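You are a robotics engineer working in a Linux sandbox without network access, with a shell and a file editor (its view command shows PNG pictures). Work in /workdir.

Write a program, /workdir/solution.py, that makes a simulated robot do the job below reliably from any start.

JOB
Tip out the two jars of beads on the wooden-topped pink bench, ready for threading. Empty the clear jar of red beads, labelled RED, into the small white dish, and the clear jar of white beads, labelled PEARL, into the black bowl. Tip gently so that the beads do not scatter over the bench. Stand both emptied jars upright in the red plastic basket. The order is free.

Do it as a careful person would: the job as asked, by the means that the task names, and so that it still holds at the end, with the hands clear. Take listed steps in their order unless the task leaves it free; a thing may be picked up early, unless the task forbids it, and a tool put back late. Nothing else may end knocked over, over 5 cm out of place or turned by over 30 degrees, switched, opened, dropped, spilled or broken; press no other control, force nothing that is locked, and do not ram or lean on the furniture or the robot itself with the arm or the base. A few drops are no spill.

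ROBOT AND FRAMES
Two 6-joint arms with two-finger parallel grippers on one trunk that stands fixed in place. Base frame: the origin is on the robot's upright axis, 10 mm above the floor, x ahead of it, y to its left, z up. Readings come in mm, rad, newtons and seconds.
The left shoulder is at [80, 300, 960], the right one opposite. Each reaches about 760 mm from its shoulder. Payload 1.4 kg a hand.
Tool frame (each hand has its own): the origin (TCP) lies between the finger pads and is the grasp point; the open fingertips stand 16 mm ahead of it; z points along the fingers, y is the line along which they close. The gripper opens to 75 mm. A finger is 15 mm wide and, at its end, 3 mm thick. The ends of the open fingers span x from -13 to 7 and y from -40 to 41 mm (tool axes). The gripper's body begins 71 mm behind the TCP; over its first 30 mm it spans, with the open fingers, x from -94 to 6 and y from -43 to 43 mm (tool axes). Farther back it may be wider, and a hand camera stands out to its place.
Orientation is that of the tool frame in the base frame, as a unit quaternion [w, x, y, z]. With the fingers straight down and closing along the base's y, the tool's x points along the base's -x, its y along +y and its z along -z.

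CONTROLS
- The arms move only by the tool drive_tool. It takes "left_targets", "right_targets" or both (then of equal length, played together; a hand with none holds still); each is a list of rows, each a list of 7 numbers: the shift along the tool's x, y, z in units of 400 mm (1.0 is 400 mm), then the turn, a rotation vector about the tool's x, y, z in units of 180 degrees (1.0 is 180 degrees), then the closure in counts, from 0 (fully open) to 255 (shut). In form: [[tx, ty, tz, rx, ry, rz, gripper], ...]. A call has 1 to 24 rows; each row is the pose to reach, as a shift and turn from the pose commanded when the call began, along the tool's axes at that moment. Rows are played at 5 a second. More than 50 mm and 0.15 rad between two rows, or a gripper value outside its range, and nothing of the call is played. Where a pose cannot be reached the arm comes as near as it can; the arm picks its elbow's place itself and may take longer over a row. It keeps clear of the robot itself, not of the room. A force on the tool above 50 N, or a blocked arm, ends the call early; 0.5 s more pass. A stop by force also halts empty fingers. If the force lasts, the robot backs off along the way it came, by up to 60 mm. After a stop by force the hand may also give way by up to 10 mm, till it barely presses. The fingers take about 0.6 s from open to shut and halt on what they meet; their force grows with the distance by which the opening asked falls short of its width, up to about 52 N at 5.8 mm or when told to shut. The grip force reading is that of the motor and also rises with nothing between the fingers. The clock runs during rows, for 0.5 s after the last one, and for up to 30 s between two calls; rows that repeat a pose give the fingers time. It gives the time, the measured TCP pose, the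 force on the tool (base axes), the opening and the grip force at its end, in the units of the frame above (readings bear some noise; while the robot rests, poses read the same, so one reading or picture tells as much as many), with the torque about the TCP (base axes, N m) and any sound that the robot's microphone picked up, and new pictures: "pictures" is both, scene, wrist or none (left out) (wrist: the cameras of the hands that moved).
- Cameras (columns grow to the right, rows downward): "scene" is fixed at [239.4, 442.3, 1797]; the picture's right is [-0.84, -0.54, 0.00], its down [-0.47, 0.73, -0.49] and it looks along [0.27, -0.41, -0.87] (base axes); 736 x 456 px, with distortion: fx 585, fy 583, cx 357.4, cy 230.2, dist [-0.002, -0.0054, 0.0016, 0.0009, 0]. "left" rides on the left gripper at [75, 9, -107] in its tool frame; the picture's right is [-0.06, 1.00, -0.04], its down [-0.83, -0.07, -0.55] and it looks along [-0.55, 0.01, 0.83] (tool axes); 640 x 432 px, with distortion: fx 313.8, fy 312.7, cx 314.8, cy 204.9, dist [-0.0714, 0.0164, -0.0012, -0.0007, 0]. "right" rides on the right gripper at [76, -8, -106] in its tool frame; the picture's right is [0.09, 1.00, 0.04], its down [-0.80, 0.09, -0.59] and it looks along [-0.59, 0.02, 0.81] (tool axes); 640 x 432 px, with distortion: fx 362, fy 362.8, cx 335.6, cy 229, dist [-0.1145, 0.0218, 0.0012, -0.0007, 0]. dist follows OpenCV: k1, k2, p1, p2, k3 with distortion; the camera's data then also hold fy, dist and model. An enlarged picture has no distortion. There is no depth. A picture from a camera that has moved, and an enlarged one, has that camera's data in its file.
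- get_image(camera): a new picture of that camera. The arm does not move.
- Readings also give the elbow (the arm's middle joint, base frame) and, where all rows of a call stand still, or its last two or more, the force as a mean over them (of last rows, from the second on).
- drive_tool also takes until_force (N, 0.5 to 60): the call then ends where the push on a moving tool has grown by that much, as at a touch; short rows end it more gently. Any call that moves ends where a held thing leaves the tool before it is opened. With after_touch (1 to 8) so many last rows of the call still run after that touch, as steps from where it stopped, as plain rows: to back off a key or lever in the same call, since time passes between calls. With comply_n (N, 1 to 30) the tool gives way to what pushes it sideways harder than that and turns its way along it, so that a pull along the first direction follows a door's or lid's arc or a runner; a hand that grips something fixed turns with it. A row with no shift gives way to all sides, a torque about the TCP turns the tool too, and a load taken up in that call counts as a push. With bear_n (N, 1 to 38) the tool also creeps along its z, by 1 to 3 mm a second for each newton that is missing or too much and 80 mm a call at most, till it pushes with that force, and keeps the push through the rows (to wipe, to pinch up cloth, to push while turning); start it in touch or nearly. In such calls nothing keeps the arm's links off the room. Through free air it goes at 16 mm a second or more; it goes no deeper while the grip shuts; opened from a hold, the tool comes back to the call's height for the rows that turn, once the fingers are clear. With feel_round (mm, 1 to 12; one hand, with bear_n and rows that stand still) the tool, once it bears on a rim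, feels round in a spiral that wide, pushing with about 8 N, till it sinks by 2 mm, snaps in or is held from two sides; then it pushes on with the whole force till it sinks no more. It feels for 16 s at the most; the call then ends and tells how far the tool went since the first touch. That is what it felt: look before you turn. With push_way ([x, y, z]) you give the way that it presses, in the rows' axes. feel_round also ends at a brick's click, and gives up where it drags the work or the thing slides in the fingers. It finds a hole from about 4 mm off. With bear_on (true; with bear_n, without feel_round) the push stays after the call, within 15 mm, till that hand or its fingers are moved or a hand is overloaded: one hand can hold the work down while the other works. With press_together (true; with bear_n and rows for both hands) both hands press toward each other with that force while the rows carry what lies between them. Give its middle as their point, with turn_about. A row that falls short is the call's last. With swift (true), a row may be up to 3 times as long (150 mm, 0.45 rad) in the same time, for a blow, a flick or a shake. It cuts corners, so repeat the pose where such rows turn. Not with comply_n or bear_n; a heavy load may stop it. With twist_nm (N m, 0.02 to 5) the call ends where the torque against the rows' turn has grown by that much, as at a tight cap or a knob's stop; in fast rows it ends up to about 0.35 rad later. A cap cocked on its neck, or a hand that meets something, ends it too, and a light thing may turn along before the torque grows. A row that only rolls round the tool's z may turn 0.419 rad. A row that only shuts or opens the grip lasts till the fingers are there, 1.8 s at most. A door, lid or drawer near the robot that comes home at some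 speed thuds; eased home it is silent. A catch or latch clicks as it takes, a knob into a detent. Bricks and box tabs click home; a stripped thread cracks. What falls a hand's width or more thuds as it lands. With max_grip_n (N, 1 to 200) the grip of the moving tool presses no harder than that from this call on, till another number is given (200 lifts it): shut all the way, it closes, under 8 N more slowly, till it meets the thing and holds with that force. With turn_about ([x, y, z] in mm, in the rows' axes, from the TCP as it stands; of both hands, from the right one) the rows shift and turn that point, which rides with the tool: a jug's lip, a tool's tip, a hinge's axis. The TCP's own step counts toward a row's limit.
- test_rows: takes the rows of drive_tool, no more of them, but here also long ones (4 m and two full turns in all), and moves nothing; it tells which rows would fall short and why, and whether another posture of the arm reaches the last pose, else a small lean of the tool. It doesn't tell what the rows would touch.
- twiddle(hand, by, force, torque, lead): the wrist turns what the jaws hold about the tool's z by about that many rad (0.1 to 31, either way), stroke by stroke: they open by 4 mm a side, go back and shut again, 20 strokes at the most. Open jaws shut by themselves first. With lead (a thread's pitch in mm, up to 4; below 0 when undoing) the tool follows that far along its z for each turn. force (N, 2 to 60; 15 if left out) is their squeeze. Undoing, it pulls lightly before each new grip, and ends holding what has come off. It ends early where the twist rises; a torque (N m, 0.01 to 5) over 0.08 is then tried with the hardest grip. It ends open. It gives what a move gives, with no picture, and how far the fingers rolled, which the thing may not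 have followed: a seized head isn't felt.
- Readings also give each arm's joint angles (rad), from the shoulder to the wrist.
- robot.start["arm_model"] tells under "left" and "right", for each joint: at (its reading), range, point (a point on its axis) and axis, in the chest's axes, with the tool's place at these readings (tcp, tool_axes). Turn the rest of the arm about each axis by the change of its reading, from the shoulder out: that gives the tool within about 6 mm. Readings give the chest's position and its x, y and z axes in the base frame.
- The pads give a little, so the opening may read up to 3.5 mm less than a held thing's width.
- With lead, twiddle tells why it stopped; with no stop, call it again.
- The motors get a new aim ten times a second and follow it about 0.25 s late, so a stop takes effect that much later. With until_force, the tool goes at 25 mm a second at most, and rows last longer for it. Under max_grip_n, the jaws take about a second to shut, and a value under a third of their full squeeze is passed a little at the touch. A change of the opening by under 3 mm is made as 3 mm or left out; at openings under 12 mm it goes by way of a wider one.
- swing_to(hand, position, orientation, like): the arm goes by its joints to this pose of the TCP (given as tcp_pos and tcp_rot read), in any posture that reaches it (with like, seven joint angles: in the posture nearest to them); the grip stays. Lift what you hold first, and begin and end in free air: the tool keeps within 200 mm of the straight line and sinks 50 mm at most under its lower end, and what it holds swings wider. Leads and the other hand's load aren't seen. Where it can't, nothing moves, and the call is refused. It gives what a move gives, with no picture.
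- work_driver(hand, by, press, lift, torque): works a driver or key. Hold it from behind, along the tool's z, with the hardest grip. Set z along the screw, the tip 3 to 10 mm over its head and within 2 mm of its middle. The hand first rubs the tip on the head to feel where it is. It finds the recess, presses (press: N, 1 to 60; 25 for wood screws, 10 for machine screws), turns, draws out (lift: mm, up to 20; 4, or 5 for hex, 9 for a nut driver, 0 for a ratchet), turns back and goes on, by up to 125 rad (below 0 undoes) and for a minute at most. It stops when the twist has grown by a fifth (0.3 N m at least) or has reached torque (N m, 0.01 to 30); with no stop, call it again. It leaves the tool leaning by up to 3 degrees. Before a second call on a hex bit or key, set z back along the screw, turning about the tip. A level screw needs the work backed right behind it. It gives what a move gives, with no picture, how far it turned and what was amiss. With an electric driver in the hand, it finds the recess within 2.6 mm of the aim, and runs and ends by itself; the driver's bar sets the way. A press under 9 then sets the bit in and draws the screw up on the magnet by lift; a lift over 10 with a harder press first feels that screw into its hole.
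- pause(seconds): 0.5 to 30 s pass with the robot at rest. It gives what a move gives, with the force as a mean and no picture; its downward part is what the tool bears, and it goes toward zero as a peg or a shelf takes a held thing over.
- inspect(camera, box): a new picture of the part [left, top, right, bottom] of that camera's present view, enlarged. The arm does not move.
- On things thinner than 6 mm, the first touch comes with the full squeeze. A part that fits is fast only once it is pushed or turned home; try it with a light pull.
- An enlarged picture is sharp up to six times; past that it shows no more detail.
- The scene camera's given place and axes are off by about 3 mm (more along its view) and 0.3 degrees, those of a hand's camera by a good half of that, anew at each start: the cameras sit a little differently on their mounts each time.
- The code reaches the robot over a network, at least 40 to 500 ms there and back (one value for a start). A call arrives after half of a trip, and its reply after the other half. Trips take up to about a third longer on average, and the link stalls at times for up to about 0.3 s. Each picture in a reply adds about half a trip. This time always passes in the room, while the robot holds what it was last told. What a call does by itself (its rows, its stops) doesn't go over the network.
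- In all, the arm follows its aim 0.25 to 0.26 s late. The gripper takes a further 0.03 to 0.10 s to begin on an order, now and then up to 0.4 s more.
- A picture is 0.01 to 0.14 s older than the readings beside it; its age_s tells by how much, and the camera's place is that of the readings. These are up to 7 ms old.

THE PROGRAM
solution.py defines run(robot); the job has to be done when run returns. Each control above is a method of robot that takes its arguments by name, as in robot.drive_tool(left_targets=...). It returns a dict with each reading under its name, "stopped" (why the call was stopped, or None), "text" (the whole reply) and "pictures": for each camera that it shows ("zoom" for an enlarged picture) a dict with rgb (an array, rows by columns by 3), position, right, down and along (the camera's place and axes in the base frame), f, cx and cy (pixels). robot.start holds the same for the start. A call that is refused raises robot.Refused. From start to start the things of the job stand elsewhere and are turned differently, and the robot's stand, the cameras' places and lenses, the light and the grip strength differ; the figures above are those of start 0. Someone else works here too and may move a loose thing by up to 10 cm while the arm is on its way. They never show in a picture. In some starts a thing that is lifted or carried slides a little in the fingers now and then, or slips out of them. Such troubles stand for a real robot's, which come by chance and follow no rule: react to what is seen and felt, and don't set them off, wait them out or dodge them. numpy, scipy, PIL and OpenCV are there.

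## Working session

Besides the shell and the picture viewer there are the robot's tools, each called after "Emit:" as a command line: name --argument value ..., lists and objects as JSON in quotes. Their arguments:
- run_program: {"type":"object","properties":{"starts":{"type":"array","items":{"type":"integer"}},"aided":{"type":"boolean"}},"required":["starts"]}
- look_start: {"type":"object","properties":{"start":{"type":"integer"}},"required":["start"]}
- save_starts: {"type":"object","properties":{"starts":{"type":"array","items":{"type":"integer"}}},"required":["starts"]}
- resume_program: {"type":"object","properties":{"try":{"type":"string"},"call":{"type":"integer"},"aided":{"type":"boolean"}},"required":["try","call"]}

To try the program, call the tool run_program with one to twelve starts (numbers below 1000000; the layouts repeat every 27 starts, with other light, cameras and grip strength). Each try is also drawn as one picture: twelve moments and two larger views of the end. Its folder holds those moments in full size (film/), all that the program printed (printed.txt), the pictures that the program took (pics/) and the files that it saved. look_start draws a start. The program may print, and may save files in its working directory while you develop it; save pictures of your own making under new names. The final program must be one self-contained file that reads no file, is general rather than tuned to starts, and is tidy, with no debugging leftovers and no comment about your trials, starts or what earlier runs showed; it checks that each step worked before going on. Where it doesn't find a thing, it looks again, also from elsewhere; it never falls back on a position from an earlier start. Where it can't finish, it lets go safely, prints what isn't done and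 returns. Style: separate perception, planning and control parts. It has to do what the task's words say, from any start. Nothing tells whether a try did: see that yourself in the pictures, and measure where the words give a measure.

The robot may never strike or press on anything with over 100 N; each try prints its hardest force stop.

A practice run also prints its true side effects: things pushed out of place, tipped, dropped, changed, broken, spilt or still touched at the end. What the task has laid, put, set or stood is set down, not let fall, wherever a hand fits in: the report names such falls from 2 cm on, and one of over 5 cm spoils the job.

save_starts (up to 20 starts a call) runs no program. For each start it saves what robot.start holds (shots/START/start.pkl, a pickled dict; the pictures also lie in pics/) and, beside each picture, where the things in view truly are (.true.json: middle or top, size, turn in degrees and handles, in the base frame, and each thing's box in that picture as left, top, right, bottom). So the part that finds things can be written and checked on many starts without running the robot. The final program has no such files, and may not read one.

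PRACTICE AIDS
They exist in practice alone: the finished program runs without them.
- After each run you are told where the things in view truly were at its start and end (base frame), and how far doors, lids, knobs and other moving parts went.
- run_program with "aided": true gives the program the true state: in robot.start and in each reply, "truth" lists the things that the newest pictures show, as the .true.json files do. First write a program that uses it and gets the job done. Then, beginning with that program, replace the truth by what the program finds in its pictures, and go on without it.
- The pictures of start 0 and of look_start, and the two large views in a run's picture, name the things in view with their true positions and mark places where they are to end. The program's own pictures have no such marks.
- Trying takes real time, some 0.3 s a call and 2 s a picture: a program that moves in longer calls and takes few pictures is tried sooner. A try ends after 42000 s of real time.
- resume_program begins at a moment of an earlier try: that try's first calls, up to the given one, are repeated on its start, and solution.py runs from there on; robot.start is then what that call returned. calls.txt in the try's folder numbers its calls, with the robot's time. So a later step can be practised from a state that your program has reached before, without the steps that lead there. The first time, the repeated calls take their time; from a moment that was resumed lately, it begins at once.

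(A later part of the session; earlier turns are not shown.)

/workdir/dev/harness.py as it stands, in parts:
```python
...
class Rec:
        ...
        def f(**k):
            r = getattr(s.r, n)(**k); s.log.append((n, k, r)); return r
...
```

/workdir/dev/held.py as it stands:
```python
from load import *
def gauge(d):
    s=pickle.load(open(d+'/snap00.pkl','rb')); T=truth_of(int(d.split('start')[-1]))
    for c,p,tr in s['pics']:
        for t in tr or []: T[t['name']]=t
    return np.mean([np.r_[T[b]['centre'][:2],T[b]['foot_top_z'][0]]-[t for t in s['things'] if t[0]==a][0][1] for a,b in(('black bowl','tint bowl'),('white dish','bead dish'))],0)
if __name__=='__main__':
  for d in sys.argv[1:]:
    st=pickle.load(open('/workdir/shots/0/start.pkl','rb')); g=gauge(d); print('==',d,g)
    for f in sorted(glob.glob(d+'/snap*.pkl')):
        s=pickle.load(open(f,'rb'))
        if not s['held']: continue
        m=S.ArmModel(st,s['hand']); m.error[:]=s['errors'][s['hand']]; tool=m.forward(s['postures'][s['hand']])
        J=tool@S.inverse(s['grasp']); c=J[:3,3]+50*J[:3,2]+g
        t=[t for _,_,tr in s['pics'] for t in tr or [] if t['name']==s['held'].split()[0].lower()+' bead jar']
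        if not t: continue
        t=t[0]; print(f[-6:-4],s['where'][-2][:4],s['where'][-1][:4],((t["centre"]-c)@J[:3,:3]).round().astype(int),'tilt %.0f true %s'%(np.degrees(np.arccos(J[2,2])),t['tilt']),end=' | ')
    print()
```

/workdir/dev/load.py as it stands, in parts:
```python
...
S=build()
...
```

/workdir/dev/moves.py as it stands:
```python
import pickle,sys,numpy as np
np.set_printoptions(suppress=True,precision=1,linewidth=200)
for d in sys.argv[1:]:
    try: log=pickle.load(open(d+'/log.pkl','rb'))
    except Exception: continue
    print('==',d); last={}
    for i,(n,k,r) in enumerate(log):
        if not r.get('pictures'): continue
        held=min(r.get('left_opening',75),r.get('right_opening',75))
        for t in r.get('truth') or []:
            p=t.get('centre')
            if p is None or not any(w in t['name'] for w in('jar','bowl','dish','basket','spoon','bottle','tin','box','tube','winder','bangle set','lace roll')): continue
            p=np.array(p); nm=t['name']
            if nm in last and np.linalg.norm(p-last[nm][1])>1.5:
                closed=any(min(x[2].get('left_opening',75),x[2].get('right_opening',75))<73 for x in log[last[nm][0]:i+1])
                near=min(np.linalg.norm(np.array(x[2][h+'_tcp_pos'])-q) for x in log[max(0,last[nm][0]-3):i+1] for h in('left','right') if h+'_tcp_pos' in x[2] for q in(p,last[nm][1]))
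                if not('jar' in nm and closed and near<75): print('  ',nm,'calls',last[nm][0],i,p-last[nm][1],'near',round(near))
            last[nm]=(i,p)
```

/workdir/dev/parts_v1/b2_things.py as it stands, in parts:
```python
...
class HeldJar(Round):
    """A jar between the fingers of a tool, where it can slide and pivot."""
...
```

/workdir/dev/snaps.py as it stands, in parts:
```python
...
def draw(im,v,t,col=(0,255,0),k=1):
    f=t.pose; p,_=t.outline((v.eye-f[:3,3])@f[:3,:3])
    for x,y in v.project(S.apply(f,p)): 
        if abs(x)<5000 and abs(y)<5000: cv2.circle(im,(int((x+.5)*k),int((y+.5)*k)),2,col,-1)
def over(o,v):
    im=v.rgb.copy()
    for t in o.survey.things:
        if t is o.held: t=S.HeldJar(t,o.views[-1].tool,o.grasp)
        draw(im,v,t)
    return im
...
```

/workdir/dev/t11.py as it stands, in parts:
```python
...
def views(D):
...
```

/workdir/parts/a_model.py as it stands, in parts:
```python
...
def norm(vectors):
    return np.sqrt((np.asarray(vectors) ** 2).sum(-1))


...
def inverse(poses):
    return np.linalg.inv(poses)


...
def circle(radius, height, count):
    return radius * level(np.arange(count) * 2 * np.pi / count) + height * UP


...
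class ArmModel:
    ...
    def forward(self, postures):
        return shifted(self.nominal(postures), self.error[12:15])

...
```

Emit:
run_program --starts '[110,114,115,117,120,129]' --aided true

```text
start 110: the program ran to its end; ended at 358 s after 186 calls; force stops 0; side effects: none; picture: runs/011_start110/film.png
truly, at the start (base frame, mm): red bead jar middle [804.0, 231.0, 893.0], turned -154.0 degrees; bead dish middle [447.0, 229.0, 863.0], turned 92.0 degrees; narrow red basket top [385.0, -97.0, 847.0], turned 14.0 degrees; pearl bead jar middle [744.0, 167.0, 893.0], turned -85.0 degrees; tint bowl middle [576.0, 207.0, 871.0], turned 128.0 degrees; lace roll middle [396.0, -356.0, 858.0], turned 136.0 degrees; empty spool middle [371.0, -477.0, 870.0], turned 175.0 degrees; plastic basket middle [385.0, -97.0, 871.0], turned 14.0 degrees; empty spool middle [366.0, -527.0, 870.0], turned 175.0 degrees; lace meter zero key middle [509.0, -502.0, 905.0], slid to -0.0 (shut 0.0, open 2.0); bead spoon middle [621.0, 308.0, 850.0], turned 160.0 degrees; spool winder switch middle [599.0, -172.0, 895.0], slid to -0.0 (shut 0.0, open 2.0); lace bench second upper drawer middle [457.0, -312.0, 577.0], slid to 0.0 (shut 0.0, open 340.0); thread cone middle [352.0, -686.0, 906.0], turned 175.0 degrees; thread spool winder middle [649.0, -121.0, 944.0], turned -95.0 degrees; spool winder spindle middle [675.0, -173.0, 903.0], turned to -0.0 degrees (shut 0.0, open 360.0)
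truly, at the end (base frame, mm): red bead jar middle [401.0, -162.0, 897.0], turned -103.0 degrees; bead dish middle [447.0, 229.0, 863.0], turned 92.0 degrees; narrow red basket top [385.0, -97.0, 847.0], turned 14.0 degrees; pearl bead jar middle [393.0, -25.0, 897.0], turned -71.0 degrees; tint bowl middle [576.0, 207.0, 871.0], turned 128.0 degrees; lace roll middle [396.0, -356.0, 858.0], turned 136.0 degrees; empty spool middle [371.0, -477.0, 870.0], turned 175.0 degrees; empty spool middle [366.0, -527.0, 870.0], turned 175.0 degrees; plastic basket middle [385.0, -97.0, 871.0], turned 14.0 degrees; card core middle [350.0, -596.0, 870.0], turned 175.0 degrees; lace meter zero key middle [509.0, -502.0, 905.0], slid to -0.0 (shut 0.0, open 2.0)
truly, parts that move: lace meter zero key slides from 0 (shut) to 2 (open) mm: -0 at the start, -0 to -0 on the way, -0 at the end; spool winder switch slides from 0 (shut) to 2 (open) mm: -0 at the start, -0 to -0 on the way, -0 at the end; lace bench second upper drawer slides from 0 (shut) to 340 (open) mm: 0 at the start, 0 to 0 on the way, 0 at the end; spool winder spindle turns from 0 (shut) to 360 (open) degrees: -0 at the start, -0 to -0 on the way, -0 at the end; lace winder crank turns from 0 (shut) to 360 (open) degrees: 0 at the start, 0 to 0 on the way, 0 at the end; white sequins drawer slides from 0 (shut) to 115 (open) mm: 0 at the start, 0 to 0 on the way, 0 at the end; silver sequins drawer slides from 0 (shut) to 115 (open) mm: -0 at the start, -0 to -0 on the way, -0 at the end; green sequins drawer slides from 0 (shut) to 115 (open) mm: 0 at the start, 0 to 0 on the way, 0 at the end

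start 114: the program ran to its end; ended at 344 s after 160 calls; force stops 0; side effects: none; picture: runs/011_start114/film.png
truly, at the start (base frame, mm): red bead jar middle [689.0, 180.0, 906.0], turned 119.0 degrees; bead dish middle [574.0, 109.0, 876.0], turned -137.0 degrees; narrow red basket top [439.0, -254.0, 860.0], turned 4.0 degrees; pearl bead jar middle [734.0, 53.0, 906.0], turned 114.0 degrees; tint bowl middle [405.0, 182.0, 883.0], turned 6.0 degrees; plastic basket middle [439.0, -254.0, 886.0], turned 4.0 degrees; bead spoon middle [576.0, 262.0, 863.0], turned -151.0 degrees; lace roll middle [486.0, -466.0, 870.0], turned -165.0 degrees; spool winder switch middle [652.0, -207.0, 908.0], slid to -0.0 (shut 0.0, open 2.0); empty spool middle [540.0, -567.0, 884.0], turned -171.0 degrees; empty spool middle [492.0, -601.0, 884.0], turned -174.0 degrees; thread spool winder middle [691.0, -148.0, 957.0], turned -84.0 degrees; lace bench second upper drawer middle [539.0, -372.0, 590.0], slid to 0.0 (shut 0.0, open 340.0); lace meter zero key middle [627.0, -549.0, 918.0], slid to -0.0 (shut 0.0, open 2.0); spool winder spindle middle [726.0, -195.0, 916.0], turned to -0.0 degrees (shut 0.0, open 360.0); card core middle [489.0, -672.0, 884.0], turned -174.0 degrees
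truly, at the end (base frame, mm): red bead jar middle [412.0, -292.0, 910.0], turned 65.0 degrees; bead dish middle [574.0, 109.0, 876.0], turned -137.0 degrees; pearl bead jar middle [465.0, -180.0, 910.0], turned 62.0 degrees; tint bowl middle [405.0, 182.0, 883.0], turned 6.0 degrees; plastic basket middle [439.0, -254.0, 886.0], turned 4.0 degrees; lace roll middle [486.0, -466.0, 870.0], turned -165.0 degrees; bead spoon middle [576.0, 262.0, 863.0], turned -151.0 degrees
truly, parts that move: spool winder switch slides from 0 (shut) to 2 (open) mm: -0 at the start, -0 to -0 on the way, -0 at the end; lace bench second upper drawer slides from 0 (shut) to 340 (open) mm: 0 at the start, 0 to 0 on the way, 0 at the end; lace meter zero key slides from 0 (shut) to 2 (open) mm: -0 at the start, -0 to -0 on the way, -0 at the end; spool winder spindle turns from 0 (shut) to 360 (open) degrees: -0 at the start, -0 to -0 on the way, -0 at the end; orange sequins drawer slides from 0 (shut) to 115 (open) mm: -0 at the start, -0 to -0 on the way, -0 at the end; rose sequins drawer slides from 0 (shut) to 115 (open) mm: -0 at the start, -0 to -0 on the way, -0 at the end; teal sequins drawer slides from 0 (shut) to 115 (open) mm: 0 at the start, 0 to 0 on the way, 0 at the end; blue sequins drawer slides from 0 (shut) to 115 (open) mm: 0 at the start, 0 to 0 on the way, 0 at the end

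start 115: the program ran to its end; ended at 579 s after 259 calls; force stops 0; side effects: none; picture: runs/011_start115/film.png
truly, at the start (base frame, mm): red bead jar middle [758.0, 148.0, 897.0], turned -154.0 degrees; bead dish middle [396.0, 139.0, 868.0], turned -148.0 degrees; narrow red basket top [443.0, -258.0, 851.0], turned -161.0 degrees; pearl bead jar middle [642.0, -13.0, 897.0], turned 145.0 degrees; tint bowl middle [515.0, 7.0, 875.0], turned -99.0 degrees; plastic basket middle [443.0, -258.0, 877.0], turned -161.0 degrees; lace roll middle [434.0, -492.0, 861.0], turned 151.0 degrees; spool winder switch middle [609.0, -278.0, 899.0], slid to -0.0 (shut 0.0, open 2.0); bead spoon middle [571.0, 129.0, 855.0], turned 133.0 degrees; thread spool winder middle [654.0, -222.0, 949.0], turned -89.0 degrees; spool winder spindle middle [684.0, -272.0, 908.0], turned to -0.0 degrees (shut 0.0, open 360.0); lace bench second upper drawer middle [482.0, -432.0, 581.0], slid to 0.0 (shut 0.0, open 340.0); lace meter zero key middle [554.0, -616.0, 909.0], slid to -0.0 (shut 0.0, open 2.0); empty spool middle [414.0, -656.0, 877.0], turned -179.0 degrees; card core middle [405.0, -726.0, 874.0], turned -179.0 degrees; thread spool winder cord middle [843.0, -267.0, 868.0]
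truly, at the end (base frame, mm): red bead jar middle [465.0, -293.0, 901.0], turned 106.0 degrees; bead dish middle [396.0, 139.0, 868.0], turned -148.0 degrees; narrow red basket top [443.0, -258.0, 851.0], turned -161.0 degrees; pearl bead jar middle [388.0, -199.0, 901.0], turned 124.0 degrees; tint bowl middle [515.0, 7.0, 875.0], turned -99.0 degrees; plastic basket middle [443.0, -258.0, 877.0], turned -161.0 degrees; lace roll middle [434.0, -492.0, 861.0], turned 151.0 degrees; empty spool middle [435.0, -575.0, 877.0], turned 121.0 degrees; bead spoon middle [571.0, 130.0, 855.0], turned 132.0 degrees
truly, parts that move: spool winder switch slides from 0 (shut) to 2 (open) mm: -0 at the start, -0 to -0 on the way, -0 at the end; spool winder spindle turns from 0 (shut) to 360 (open) degrees: -0 at the start, -0 to -0 on the way, -0 at the end; lace bench second upper drawer slides from 0 (shut) to 340 (open) mm: 0 at the start, 0 to 0 on the way, 0 at the end; lace meter zero key slides from 0 (shut) to 2 (open) mm: -0 at the start, -0 to -0 on the way, -0 at the end; rose sequins drawer slides from 0 (shut) to 115 (open) mm: 0 at the start, 0 to 0 on the way, 0 at the end; orange sequins drawer slides from 0 (shut) to 115 (open) mm: 0 at the start, 0 to 0 on the way, 0 at the end; purple sequins drawer slides from 0 (shut) to 115 (open) mm: 0 at the start, 0 to 0 on the way, 0 at the end; white sequins drawer slides from 0 (shut) to 115 (open) mm: 0 at the start, 0 to 0 on the way, 0 at the end
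Planning anew: the white dish has been moved.
Planning anew: the RED jar is not where it stood.
Planning anew: the RED jar is not where it stood.
Planning anew: the RED jar has slid in the fingers.
Planning anew: the RED jar has slid in the fingers.
Planning anew: the left arm stopped: stopped in row 7 (left hand): the held thing left the tool; the commanded pose is now the measured one.
Planning anew: the PEARL jar has slipped out of the fingers.

start 117: the program ran to its end; ended at 383 s after 197 calls; force stops 0; side effects: none; picture: runs/011_start117/film.png
truly, at the start (base frame, mm): red bead jar middle [614.0, 55.0, 907.0], turned 139.0 degrees; bead dish middle [419.0, 239.0, 877.0], turned 120.0 degrees; narrow red basket top [461.0, -172.0, 861.0], turned 179.0 degrees; pearl bead jar middle [816.0, 161.0, 907.0], turned -12.0 degrees; tint bowl middle [506.0, 72.0, 884.0], turned -68.0 degrees; lace roll middle [451.0, -421.0, 870.0], turned -166.0 degrees; plastic basket middle [461.0, -172.0, 887.0], turned 179.0 degrees; bead spoon middle [613.0, 216.0, 864.0], turned 155.0 degrees; spool winder switch middle [635.0, -214.0, 909.0], slid to -0.0 (shut 0.0, open 2.0); thread spool winder middle [682.0, -160.0, 958.0], turned -91.0 degrees; lace bench second upper drawer middle [502.0, -363.0, 591.0], slid to 0.0 (shut 0.0, open 340.0); spool winder spindle middle [710.0, -211.0, 917.0], turned to -0.0 degrees (shut 0.0, open 360.0); face wash tube middle [743.0, 30.0, 933.0], turned 40.0 degrees
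truly, at the end (base frame, mm): red bead jar middle [462.0, -209.0, 911.0], turned -160.0 degrees; bead dish middle [419.0, 239.0, 877.0], turned 120.0 degrees; narrow red basket top [461.0, -172.0, 861.0], turned 179.0 degrees; pearl bead jar middle [465.0, -94.0, 911.0], turned -64.0 degrees; tint bowl middle [506.0, 72.0, 884.0], turned -68.0 degrees; lace roll middle [451.0, -421.0, 870.0], turned -166.0 degrees; plastic basket middle [461.0, -172.0, 887.0], turned 179.0 degrees; empty spool middle [426.0, -584.0, 885.0], turned 179.0 degrees; empty spool middle [476.0, -542.0, 885.0], turned -125.0 degrees; bead spoon middle [613.0, 216.0, 864.0], turned 155.0 degrees
truly, parts that move: spool winder switch slides from 0 (shut) to 2 (open) mm: -0 at the start, -0 to -0 on the way, -0 at the end; lace bench second upper drawer slides from 0 (shut) to 340 (open) mm: 0 at the start, 0 to 0 on the way, 0 at the end; spool winder spindle turns from 0 (shut) to 360 (open) degrees: -0 at the start, -0 to -0 on the way, -0 at the end; teal sequins drawer slides from 0 (shut) to 115 (open) mm: 0 at the start, 0 to 0 on the way, 0 at the end; red sequins drawer slides from 0 (shut) to 115 (open) mm: 0 at the start, 0 to 0 on the way, 0 at the end; blue sequins drawer slides from 0 (shut) to 115 (open) mm: 0 at the start, 0 to 0 on the way, 0 at the end; cream beads drawer slides from 0 (shut) to 115 (open) mm: 0 at the start, 0 to 0 on the way, 0 at the end; gold sequins drawer slides from 0 (shut) to 115 (open) mm: 0 at the start, 0 to 0 on the way, 0 at the end
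Planning anew: the left arm stopped: stopped in row 10 (left hand): the held thing left the tool; the commanded pose is now the measured one.
Planning anew: the RED jar has slipped out of the fingers.

start 120: the program ran to its end; ended at 290 s after 137 calls; force stops 0; side effects: none; picture: runs/011_start120/film.png
truly, at the start (base frame, mm): red bead jar middle [686.0, 173.0, 897.0], turned -36.0 degrees; bead dish middle [361.0, 186.0, 867.0], turned -145.0 degrees; narrow red basket top [437.0, -61.0, 851.0], turned 95.0 degrees; pearl bead jar middle [782.0, 292.0, 897.0], turned 133.0 degrees; tint bowl middle [514.0, 167.0, 875.0], turned 86.0 degrees; lace roll middle [454.0, -370.0, 862.0], turned 134.0 degrees; bead spoon middle [555.0, 294.0, 854.0], turned 173.0 degrees; empty spool middle [473.0, -522.0, 875.0], turned -174.0 degrees; plastic basket middle [437.0, -61.0, 877.0], turned 95.0 degrees; spool winder switch middle [636.0, -177.0, 899.0], slid to -0.0 (shut 0.0, open 2.0); empty spool middle [479.0, -572.0, 875.0], turned -174.0 degrees; lace meter zero key middle [614.0, -519.0, 909.0], slid to -0.0 (shut 0.0, open 2.0); lace bench second upper drawer middle [524.0, -343.0, 581.0], slid to 0.0 (shut 0.0, open 340.0); thread spool winder middle [675.0, -117.0, 948.0], turned -84.0 degrees; spool winder spindle middle [710.0, -164.0, 908.0], turned to -0.0 degrees (shut 0.0, open 360.0); card core middle [477.0, -642.0, 875.0], turned -174.0 degrees
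truly, at the end (base frame, mm): red bead jar middle [472.0, -57.0, 901.0], turned -55.0 degrees; bead dish middle [361.0, 186.0, 867.0], turned -145.0 degrees; narrow red basket top [437.0, -61.0, 851.0], turned 95.0 degrees; pearl bead jar middle [362.0, -44.0, 901.0], turned 74.0 degrees; tint bowl middle [514.0, 167.0, 875.0], turned 86.0 degrees; lace roll middle [454.0, -370.0, 862.0], turned 134.0 degrees; bead spoon middle [555.0, 294.0, 854.0], turned 173.0 degrees; plastic basket middle [437.0, -61.0, 877.0], turned 95.0 degrees; empty spool middle [473.0, -522.0, 875.0], turned -174.0 degrees
truly, parts that move: spool winder switch slides from 0 (shut) to 2 (open) mm: -0 at the start, -0 to -0 on the way, -0 at the end; lace meter zero key slides from 0 (shut) to 2 (open) mm: -0 at the start, -0 to -0 on the way, -0 at the end; lace bench second upper drawer slides from 0 (shut) to 340 (open) mm: 0 at the start, 0 to 0 on the way, 0 at the end; spool winder spindle turns from 0 (shut) to 360 (open) degrees: -0 at the start, -0 to -0 on the way, -0 at the end; white sequins drawer slides from 0 (shut) to 115 (open) mm: 0 at the start, 0 to 0 on the way, 0 at the end; orange sequins drawer slides from 0 (shut) to 115 (open) mm: 0 at the start, 0 to 0 on the way, 0 at the end; purple sequins drawer slides from 0 (shut) to 115 (open) mm: 0 at the start, 0 to 0 on the way, 0 at the end; black sequins drawer slides from 0 (shut) to 115 (open) mm: 0 at the start, 0 to 0 on the way, 0 at the end

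start 129: the program ran to its end; ended at 409 s after 209 calls; force stops 0; side effects: none; picture: runs/011_start129/film.png
truly, at the start (base frame, mm): red bead jar middle [683.0, -18.0, 900.0], turned 155.0 degrees; bead dish middle [460.0, 140.0, 870.0], turned 6.0 degrees; narrow red basket top [449.0, -290.0, 854.0], turned 171.0 degrees; pearl bead jar middle [796.0, 64.0, 900.0], turned 91.0 degrees; tint bowl middle [444.0, -53.0, 878.0], turned -179.0 degrees; plastic basket middle [449.0, -290.0, 880.0], turned 171.0 degrees; spool winder switch middle [636.0, -333.0, 902.0], slid to -0.0 (shut 0.0, open 2.0); lace roll middle [437.0, -538.0, 864.0], turned -178.0 degrees; thread spool winder middle [685.0, -282.0, 952.0], turned -95.0 degrees; lotion pump bottle middle [560.0, 30.0, 930.0], turned -6.0 degrees; bead spoon middle [659.0, 116.0, 857.0], turned -141.0 degrees; spool winder spindle middle [711.0, -334.0, 911.0], turned to -0.0 degrees (shut 0.0, open 360.0); lace bench second upper drawer middle [493.0, -473.0, 584.0], slid to 0.0 (shut 0.0, open 340.0); lace meter zero key middle [547.0, -663.0, 912.0], slid to -0.0 (shut 0.0, open 2.0)
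truly, at the end (base frame, mm): red bead jar middle [461.0, -215.0, 904.0], turned 120.0 degrees; bead dish middle [460.0, 140.0, 870.0], turned 6.0 degrees; narrow red basket top [449.0, -290.0, 854.0], turned 171.0 degrees; pearl bead jar middle [438.0, -362.0, 904.0], turned -1.0 degrees; tint bowl middle [444.0, -53.0, 878.0], turned -179.0 degrees; plastic basket middle [449.0, -290.0, 880.0], turned 171.0 degrees; lace roll middle [437.0, -538.0, 864.0], turned -178.0 degrees
truly, parts that move: spool winder switch slides from 0 (shut) to 2 (open) mm: -0 at the start, -0 to -0 on the way, -0 at the end; spool winder spindle turns from 0 (shut) to 360 (open) degrees: -0 at the start, -0 to -0 on the way, -0 at the end; lace bench second upper drawer slides from 0 (shut) to 340 (open) mm: 0 at the start, 0 to 0 on the way, 0 at the end; lace meter zero key slides from 0 (shut) to 2 (open) mm: -0 at the start, -0 to -0 on the way, -0 at the end; gold sequins drawer slides from 0 (shut) to 115 (open) mm: 0 at the start, 0 to 0 on the way, 0 at the end; silver sequins drawer slides from 0 (shut) to 115 (open) mm: 0 at the start, 0 to 0 on the way, 0 at the end; teal sequins drawer slides from 0 (shut) to 115 (open) mm: 0 at the start, 0 to 0 on the way, 0 at the end; black sequins drawer slides from 0 (shut) to 115 (open) mm: 0 at the start, 0 to 0 on the way, 0 at the end
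Planning anew: the left arm refused a move: row 1 steps farther than a row can; nothing moved.
```

```bash
cd /workdir; cp -r parts dev/parts_v2; grep -h END runs/011*/dbg.txt; grep -v -e route -e snap runs/011_start115/dbg.txt | cut -c1-130 | sed -n '8,$p' | grep -v -e '^[a-z]' ; python3 dev/moves.py runs/011*
```

```text
 768 END MB 654 cpu 83
 751 END MB 651 cpu 67
1196 END MB 805 cpu 90
 836 END MB 744 cpu 62
 635 END MB 652 cpu 43
 862 END MB 648 cpu 68
 160 STEP 38 RED jar pick l 0.58 p25 h78 s0 r712 y0 @758,143
 196   left? RED jar 0.64 0.68 [-2.15  2.95]
 207   servo [ 1.78  2.27 -2.35] 0.37
 212   servo [-0.5  -0.96 -1.3 ] 0.35
 222   at [ 1.43 -0.39 78.92] [-0.  0. 78.] grip 70.5
 229   seat [-0.31 -0.26  2.97] 0.36 70.5
 234 STEP 54 RED jar pour l 0.52 p24 h79 s2 [ 60. -18.][]
 257   seat [-0.06 -0.05 -0.43] 0.32 70.2
 259   left? white dish 0.64 0.64 [0.5  0.41]
 269   seat [-0.11  0.81  0.34] 0.39 70.2
 272   left? white dish 0.5 0.5 [-0.31  0.43]
 285   seat [ 0.5  -0.51 -0.17] 0.37 70.2
 287   left? white dish 0.16 0.31 [19.04 22.8 ]
 297 FAILED the white dish has been moved
 321   again white dish 0.68 [0.41 0.74]
 321   new clutter 0
 327 STEP 67 RED jar pour l 0.53 p25 h79 s1 [ 60. -18.][]
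 360   seat [ 3.2   0.11 -2.65] 0.35 69.4
 371   seat [-0.09 -0.38  0.45] 0.35 69.4
 386   seat [ 0.02 -0.86 -0.01] 0.37 69.4
 430   seat [ 0.34 -0.23  0.55] 0.39 69.4
 430   tilt 125.01391105736627
 449   speckle white dish 0.08669032
 453 STEP 85 RED jar set down l 0.39 p28 h78 s-0 r552 y-60 @580,99
 476   seat [ 0.24  0.46 -1.87] 0.31 69.4
 493   seat [ 0.18  0.9  -0.31] 0.31 69.4
 507   lower [10.7 10.4 10.8]
 523   stands [ 4.7  -7.24  7.45] 0.25 aim [-7.62  8.64 -7.45]
 528 STEP 101 RED jar pick r 0.05 p35 h88 s0 r662 y-24 @587,90
 559   left? RED jar 0.37 0.38 [ -2.51 -14.84]
 568   servo [ 2.17 -1.46 -0.28] 0.14
 571 FAILED the RED jar is not where it stood
 628   again RED jar 0.45 [  0.96 -14.16]
 628   new clutter 0
 634 STEP 123 RED jar pick r 0.07 p35 h88 s0 r654 y-24 @588,76
 660   left? RED jar 0.42 0.42 [-2.07 -2.1 ]
 671   servo [ 3.    9.34 -0.82] 0.12
 674 FAILED the RED jar is not where it stood
 732   again RED jar 0.41 [-0.51  1.14]
 732   new clutter 0
 739 STEP 147 RED jar pick r 0.06 p35 h88 s0 r654 y-24 @587,77
 771   servo [ 0.11  5.99 -1.8 ] 0.11
 777   servo [-2.65  6.64 -2.01] 0.1
 788   at [ 0.06 -0.86 87.18] [-0.  0. 88.] grip 72.9
 793   seat [-0.7   2.84  4.32] 0.11 72.9
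 795 STEP 161 RED jar stow r 0.02 p35 h87 s-0 r411 y-0 @452,-200
 808   seat [ 7.18 -8.85 -4.04] 0.19 72.9
 810   left? red basket 0.81 0.79 [-2.17  0.79]
 810 FAILED the RED jar has slid in the fingers
 812 STEP 164 RED jar stow r 0.03 p43 h78 s-4 r401 y-12 @454,-297
 820   seat [-1.19 -8.56 -2.  ] 0.2 72.9
 822   left? red basket 0.83 0.81 [-0.12  1.25]
 822 FAILED the RED jar has slid in the fingers
 823 STEP 167 RED jar stow r 0.03 p41 h70 s-6 r401 y0 @454,-297
 830   seat [ 3.48 -2.86  0.51] 0.19 72.9
 832   left? red basket 0.81 0.8 [0.07 0.1 ]
 838   seat [-0.6  -0.23  3.36] 0.16 72.9
 840   left? red basket 0.82 0.82 [-1.38  1.22]
 856   lower [24.9 24.3 23.9]
 868   stands [-5.52  1.94  1.73] 0.31 aim [-11.7   -2.31  -1.73]
 872 STEP 181 PEARL jar pick l 0.81 p15 h88 s0 r659 y-12 @643,-17
 890   left? PEARL jar 0.45 0.45 [-0.97  2.28]
 899   servo [ 1.03  0.78 -2.79] 0.33
 904   servo [-0.49  0.06 -0.7 ] 0.32
 913   at [ 1.63  0.07 88.14] [-0.  0. 88.] grip 70.2
 920 STOP t: 445.5
 921 FAILED the left arm stopped: stopped in row 7 (left hand): the held thing left the tool; the commanded pose is now the measur
 924 FAILED the PEARL jar has slipped out of the fingers
 961   again PEARL jar 0.69 [-3.79  1.39]
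 961   new clutter 0
 966 STEP 209 PEARL jar pick l 0.81 p15 h88 s0 r643 y-12 @630,-8
 987   servo [ 1.09 -0.42 -2.01] 0.31
 992   servo [-0.63  0.72 -0.74] 0.33
1003   at [ 0.54  1.5  89.25] [-0.  0. 88.] grip 69.7
1010   seat [-0.37 -0.23 -0.37] 0.35 69.7
1014 STEP 222 PEARL jar pour l 0.72 p15 h89 s-1 [252.  36.][]
1034   seat [ 1.55  1.12 -0.53] 0.29 69.4
1036   left? black bowl 0.82 0.82 [0.06 1.53]
1053   seat [-0.13  0.71 -1.22] 0.27 69.7
1055   left? black bowl 0.3 0.3 [0.24 3.46]
1067   seat [-0.26 -1.1   0.33] 0.32 69.4
1070   left? black bowl 0.14 0.17 [1.64 6.22]
1110   seat [-0.12  0.23 -0.27] 0.36 69.4
1110   tilt 125.16639455360647
1129   speckle black bowl None
1131 STEP 240 PEARL jar stow l 0.07 p16 h90 s-3 r595 y0 @389,-202
1143   seat [ 1.09 -2.06  3.07] 0.26 69.4
1145   left? red basket 0.74 0.84 [5.86 3.49]
1155   seat [-0.07  0.27  0.09] 0.29 69.4
1158   left? red basket 0.75 0.79 [8.06 2.68]
1174   lower [10.7  8.   2.6  0.   0.1]
1187   stands [ 0.47 -2.59  1.26] 0.25 aim [-0.77  2.95 -1.26]
1194   again RED jar 0.82 [-0.82 -9.51]
1194   again PEARL jar 0.73 [-1.3 -2.6]
1196   speckle white dish 0.09123981
1196   speckle black bowl 0.095527396
1196 END MB 805 cpu 90
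== runs/011_start110
   pearl bead jar calls 63 66 [ 1. -1. -2.] near 33
   red bead jar calls 118 120 [3. 0. 0.] near 30
   bead spoon calls 125 135 [-1.  2.  0.] near 112
   red bead jar calls 143 145 [ 3. -1.  0.] near 31
   bead spoon calls 145 148 [-2.  1.  0.] near 114
   red bead jar calls 180 183 [ 1. -1. -1.] near 31
== runs/011_start114
== runs/011_start115
   red bead jar calls 97 100 [  5. -14.  -7.] near 34
   red bead jar calls 155 157 [ 0. -3.  0.] near 34
   red bead jar calls 177 180 [-3. -5. -5.] near 31
== runs/011_start117
   pearl bead jar calls 191 194 [ 0.  2. -1.] near 47
== runs/011_start120
   red bead jar calls 81 84 [-1.  1. -1.] near 23
   pearl bead jar calls 131 134 [ 1. -1. -1.] near 44
== runs/011_start129
   lace roll calls 32 43 [405. 383.  42.] near 273
   lace roll calls 59 59 [-405. -383.  -42.] near 309
   lace roll calls 59 60 [405. 383.  42.] near 309
   lace roll calls 60 60 [-405. -383.  -42.] near 309
   lace roll calls 60 67 [405. 383.  42.] near 296
   lace roll calls 67 67 [-405. -383.  -42.] near 296
   red bead jar calls 67 70 [ 1.  1. -1.] near 45
   lace roll calls 67 70 [405. 383.  42.] near 296
   lace roll calls 70 70 [-405. -383.  -42.] near 296
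   lace roll calls 70 74 [405. 383.  42.] near 296
   lace roll calls 74 75 [-405. -383.  -42.] near 397
   lace roll calls 75 75 [405. 383.  42.] near 397
   lace roll calls 77 77 [-405. -383.  -42.] near 351
   lace roll calls 77 78 [405. 383.  42.] near 351
   lace roll calls 78 78 [-405. -383.  -42.] near 351
   lace roll calls 78 80 [405. 383.  42.] near 328
   lace roll calls 80 80 [-405. -383.  -42.] near 328
   lace roll calls 80 82 [405. 383.  42.] near 298
   lace roll calls 82 82 [-405. -383.  -42.] near 298
   lace roll calls 82 85 [405. 383.  42.] near 297
   lace roll calls 85 85 [-405. -383.  -42.] near 297
   lace roll calls 106 106 [405. 383.  42.] near 397
   lace roll calls 106 107 [-405. -383.  -42.] near 397
   lace roll calls 107 107 [405. 383.  42.] near 397
   lace roll calls 107 110 [-405. -383.  -42.] near 362
   lace roll calls 110 110 [405. 383.  42.] near 362
   lace roll calls 110 111 [-405. -383.  -42.] near 362
   lace roll calls 111 111 [405. 383.  42.] near 362
   lace roll calls 111 118 [-405. -383.  -42.] near 330
   lace roll calls 118 118 [405. 383.  42.] near 330
   lace roll calls 118 121 [-405. -383.  -42.] near 330
   lace roll calls 121 121 [405. 383.  42.] near 330
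   lace roll calls 123 123 [-405. -383.  -42.] near 309
   lace roll calls 123 124 [405. 383.  42.] near 309
   lace roll calls 124 124 [-405. -383.  -42.] near 309
   lace roll calls 124 126 [405. 383.  42.] near 290
   lace roll calls 126 126 [-405. -383.  -42.] near 290
   lace roll calls 126 127 [405. 383.  42.] near 290
   lace roll calls 127 127 [-405. -383.  -42.] near 290
   lace roll calls 127 129 [405. 383.  42.] near 266
   lace roll calls 129 129 [-405. -383.  -42.] near 266
   lace roll calls 129 134 [405. 383.  42.] near 240
   lace roll calls 134 134 [-405. -383.  -42.] near 241
   lace roll calls 134 140 [405. 383.  42.] near 241
   lace roll calls 140 140 [-405. -383.  -42.] near 270
   lace roll calls 140 149 [405. 383.  42.] near 245
   lace roll calls 149 149 [-405. -383.  -42.] near 245
   pearl bead jar calls 149 152 [ 1.  1. -1.] near 46
   lace roll calls 149 152 [405. 383.  42.] near 245
   lace roll calls 152 152 [-405. -383.  -42.] near 246
   lace roll calls 152 156 [405. 383.  42.] near 246
   lace roll calls 187 190 [-405. -383.  -42.] near 351
   pearl bead jar calls 202 205 [-2.  0. -2.] near 45
```

View /workdir/runs/011_start115/film.png

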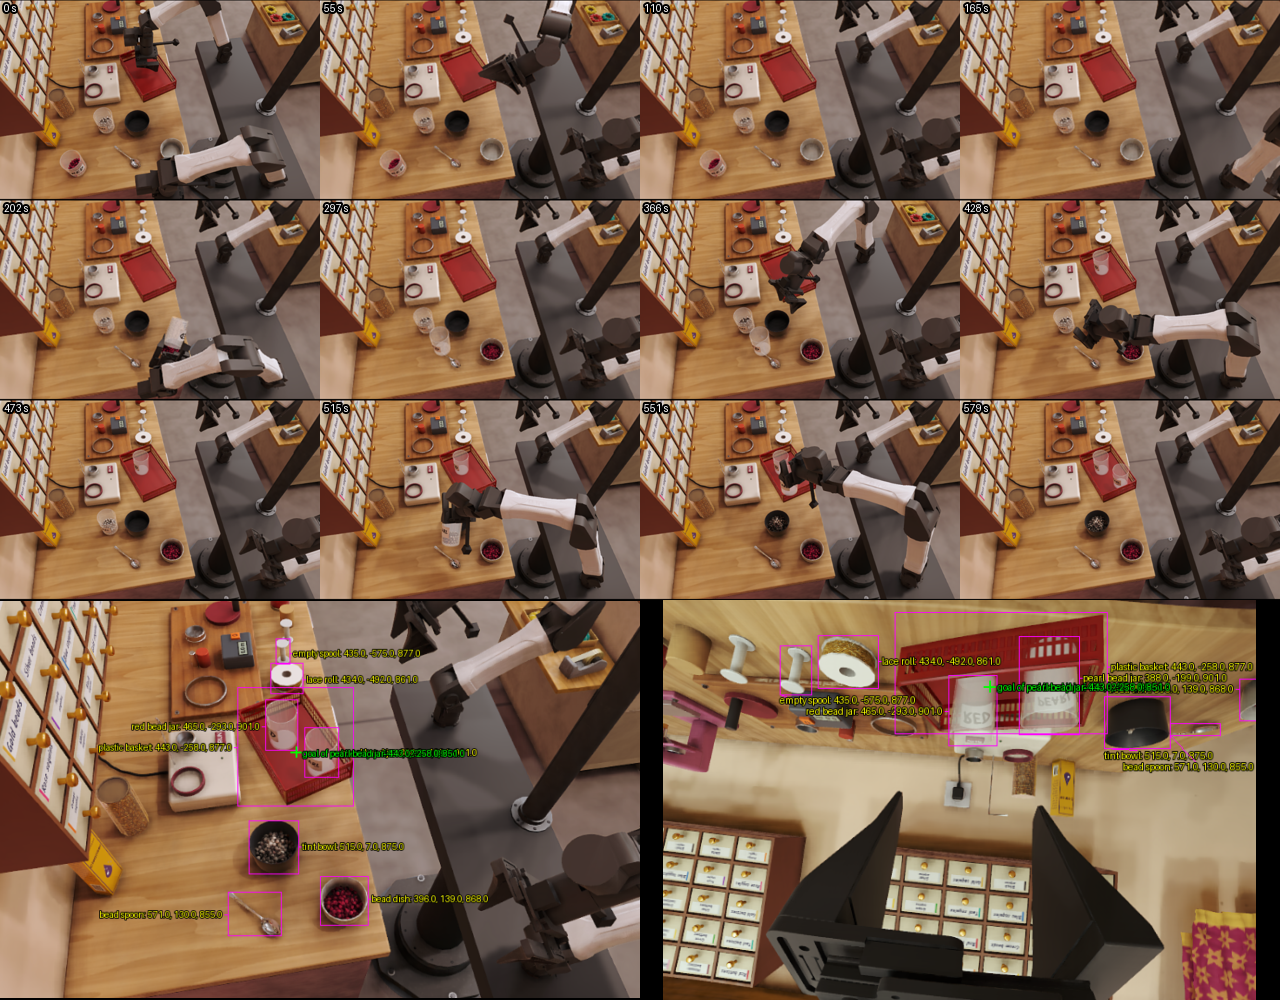

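```bash
cd /workdir/dev && python3 - <<'E'
s=open('snaps.py').read()
s=s.replace("if t is o.held: t=S.HeldJar(t,o.views[-1].tool,o.grasp)","if t is o.held: t=types.SimpleNamespace(pose=o.models[o.s['hand']].forward(o.s['postures'][o.s['hand']])@S.inverse(o.grasp),outline=t.outline)")
s=s.replace("if abs(x)<5000 and abs(y)<5000: cv2.circle(im,(int((x+.5)*k),int((y+.5)*k)),2,col,-1)","if abs(x)<5000 and abs(y)<5000: cv2.circle(im,(int((x+.5)*k),int((y+.5)*k)),1,col,-1)")
open('snaps.py','w').write(s)
s=open('moves.py').read()
s=s.replace(",'lace roll'","").replace("if nm in last and np.linalg.norm(p-last[nm][1])>1.5:","if nm in last and 3.5<np.linalg.norm(p-last[nm][1])<300:")
open('moves.py','w').write(s)
E
grep -e snap -e STEP -e lower ../runs/011_start115/dbg.txt | awk '{printf "%s %s %s | ", $2,$3,$5}'; python3 snaps.py 2 0.9 115:13 115:14 115:16 115:19 115:23 115:24 115:27 115:29
```

```text
STEP 38 jar | snap 0  | snap 1  | snap 2  | snap 3  | STEP 54 jar | snap 4  | snap 5  | snap 6  | snap 7  | STEP 67 jar | snap 8  | snap 9  | snap 10  | snap 11  | STEP 85 jar | snap 12  | snap 13  | lower [10.7 10.8] | snap 14  | snap 15  | STEP 101 jar | snap 16  | snap 17  | snap 18  | STEP 123 jar | snap 19  | snap 20  | snap 21  | STEP 147 jar | snap 22  | snap 23  | snap 24  | snap 25  | STEP 161 jar | snap 26  | STEP 164 jar | snap 27  | STEP 167 jar | snap 28  | snap 29  | lower [24.9 23.9] | snap 30  | snap 31  | STEP 181 jar | snap 32  | snap 33  | snap 34  | snap 35  | STEP 209 jar | snap 36  | snap 37  | snap 38  | snap 39  | STEP 222 jar | snap 40  | snap 41  | snap 42  | snap 43  | STEP 240 jar | snap 44  | snap 45  | lower [10.7 2.6 | snap 46  | snap 47  | snap 48  | 
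```

View /workdir/dev/v.png

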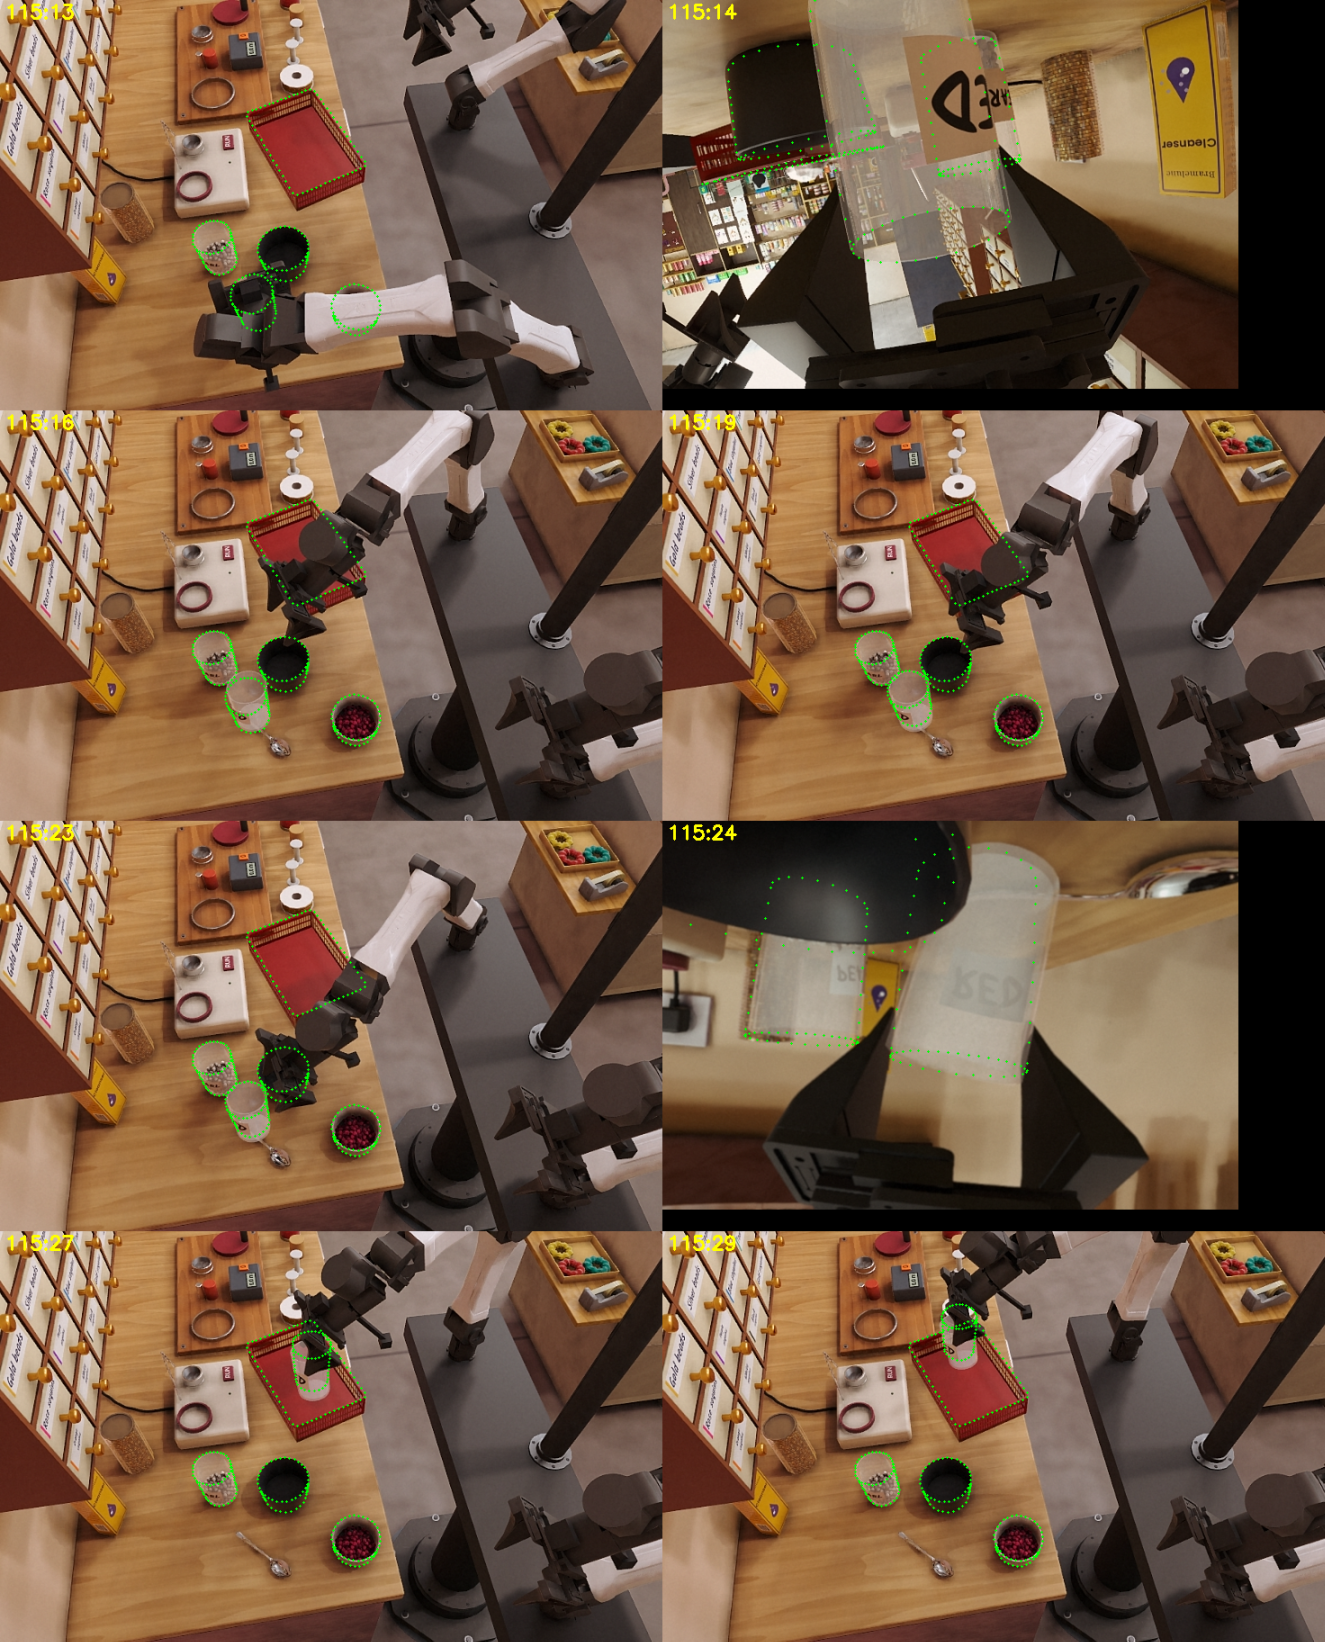

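```bash
cd /workdir/dev && sed -i "s/    for c,p,tr in s\['pics'\]:\r\?$/    for c,p,tr in sorted(s['pics'],key=lambda x:x[0]!='scene'):/" snaps.py && python3 - <<'E'
s=open('held.py').read()
s=s.replace("""print(f[-6:-4],s['where'][-2][:4],s['where'][-1][:4],((t["centre"]-c)@J[:3,:3]).round().astype(int),'tilt %.0f true %s'%(np.degrees(np.arccos(J[2,2])),t['tilt']),end=' | ')""","""print(f[-6:-4]+[w for w in s['where'] if w[0]=='p'][0][:2],'%d,%d,%d'%tuple(((t["centre"]-c)@J[:3,:3]).round()),'%.0f/%.0f'%(np.degrees(np.arccos(J[2,2])),t['tilt']),end=' | ')""")
open('held.py','w').write(s)
E
python3 held.py ../runs/011*; grep -h -e lower -e stands ../runs/011*/dbg.txt | cut -c6-90 | paste - -
```

```text
== ../runs/011_start110 [-0.78  4.53  1.24]
03pi 0,0,8 1/0 | 04pu 1,1,7 0/1 | 08pi 4,1,10 3/3 | 09po 2,1,8 7/7 | 10po -2,1,3 45/46 | 11po -1,0,3 74/75 | 12po 0,0,-1 126/126 | 13pu -1,-2,2 6/6 | 14pu 0,-1,-2 0/1 | 15pu 2,1,-1 0/1 | 20pi 3,5,3 0/0 | 21pu 0,0,5 2/1 | 25pi 0,4,1 2/1 | 26po -2,0,-1 22/22 | 27po -1,2,0 44/44 | 28po -1,1,0 72/71 | 29po 0,3,-1 122/121 | 30pu -4,0,-2 16/16 | 31pu -2,0,-3 1/1 | 32pu 0,2,-2 1/2 | 
== ../runs/011_start114 [ 7.07 -5.11 -0.54]
03pi 0,1,4 1/1 | 04pu 2,1,2 1/0 | 08pi -2,0,-1 1/0 | 09po -6,-1,-3 45/45 | 10po -2,-1,-4 44/44 | 11po 1,-1,-2 75/75 | 12po 2,-1,-2 123/123 | 13pu -4,-1,-3 23/23 | 14pu -2,0,-2 3/3 | 15pu 0,1,-3 1/1 | 20pi -3,1,0 3/1 | 21po -4,1,1 43/44 | 22po -5,2,-1 75/76 | 23po -3,1,-6 125/124 | 24pu -7,-1,-5 1/2 | 25pu -4,0,-2 2/2 | 26pu -3,2,-4 1/1 | 
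== ../runs/011_start115 [-0.51  4.19 -2.17]
03pi -1,-1,4 1/0 | 04po -3,-2,-1 37/36 | 05po -3,1,-2 45/44 | 06po -2,0,-2 74/74 |   lower [12.   6.9  0.2 -3.4 -4.2 -4.4]	  stands [-1.72 -0.82 -2.16] 0.28 aim [-0.09  0.3   2.16]
  lower [10.4  4.8  4.3  2. ]	  stands [ 0.65 -2.78  3.3 ] 0.21 aim [-1.18  2.69 -3.3 ]
  lower [11.2  8.6  3.  -2.5 -4.1 -7.8 -7.7 -7.3]	  stands [-0.53 -1.03 -3.7 ] 0.31 aim [-5.4  1.3  3.7]
  lower [11.1  3.8  3.1  2. ]	  stands [2.46 0.37 2.13] 0.26 aim [-2.65  1.   -2.13]
  lower [11.4  9.4  7.8  0.  -3.1 -3.1 -5. ]	  stands [0.21 1.45 0.26] 0.24 aim [-3.71  0.94 -0.26]
  lower [13.   7.7  4.9  1.2  2. ]	  stands [2.05 1.07 3.66] 0.24 aim [-4.43  2.2  -3.66]
  lower [13.1  8.5  4.6  3.2  2.8]	  stands [2.07 2.6  3.94] 0.33 aim [-3.48  1.68 -3.94]
  lower [10.7 10.4 10.8]	  stands [ 4.7  -7.24  7.45] 0.25 aim [-7.62  8.64 -7.45]
  lower [24.9 24.3 23.9]	  stands [-5.52  1.94  1.73] 0.31 aim [-11.7   -2.31  -1.73]
  lower [10.7  8.   2.6  0.   0.1]	  stands [ 0.47 -2.59  1.26] 0.25 aim [-0.77  2.95 -1.26]
  lower [ 9.8  5.7  4.  -3.8 -3.  -3.5]	  stands [ 2.1  -0.01  0.4 ] 0.25 aim [-3.2   0.74 -0.4 ]
  lower [10.7  9.   2.1 -2.2 -4.5 -6.  -5.9]	  stands [-1.22  0.93 -2.67] 0.32 aim [-2.6   0.7   2.67]
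  lower [12.2  6.9  3.   2.7  2. ]	  stands [-0.22  3.41  3.25] 0.26 aim [-1.23 -2.67 -3.25]
  lower [12.6  5.5  5.2  2.6]	  stands [-1.8   2.3   2.79] 0.24 aim [ 1.53 -2.55 -2.79]
  lower [12.5  8.8  5.5  3.1  3.6]	  stands [-2.65  1.82  4.85] 0.26 aim [ 0.37  2.23 -4.85]
  lower [12.8  9.2  3.4  0.7  0.9]	  stands [2.94 4.15 0.95] 0.22 aim [-5.12 -4.92 -0.95]
  lower [13.2  8.7  4.3  2.4  2.1]	  stands [2.45 0.2  3.35] 0.34 aim [-3.95  1.47 -3.35]
  lower [12.   5.2  1.7 -1.4 -5.2 -6.9 -6.7]	  stands [ 2.88  1.36 -1.54] 0.4 aim [-4.47  0.29  1.54]
  lower [12.9  8.6  4.7  4.1  4.2]	  stands [-2.92  1.11  4.21] 0.26 aim [-2.45 -0.02 -4.21]Traceback (most recent call last):
  File "/workdir/dev/held.py", line 17, in <module>
    t=t[0]; print(f[-6:-4]+[w for w in s['where'] if w[0]=='p'][0][:2],'%d,%d,%d'%tuple(((t["centre"]-c)@J[:3,:3]).round()),'%.0f/%.0f'%(np.degrees(np.arccos(J[2,2])),t['tilt']),end=' | ')
                           ~~~~~~~~~~~~~~~~~~~~~~~~~~~~~~~~~~~~^^^
IndexError: list index out of range
```

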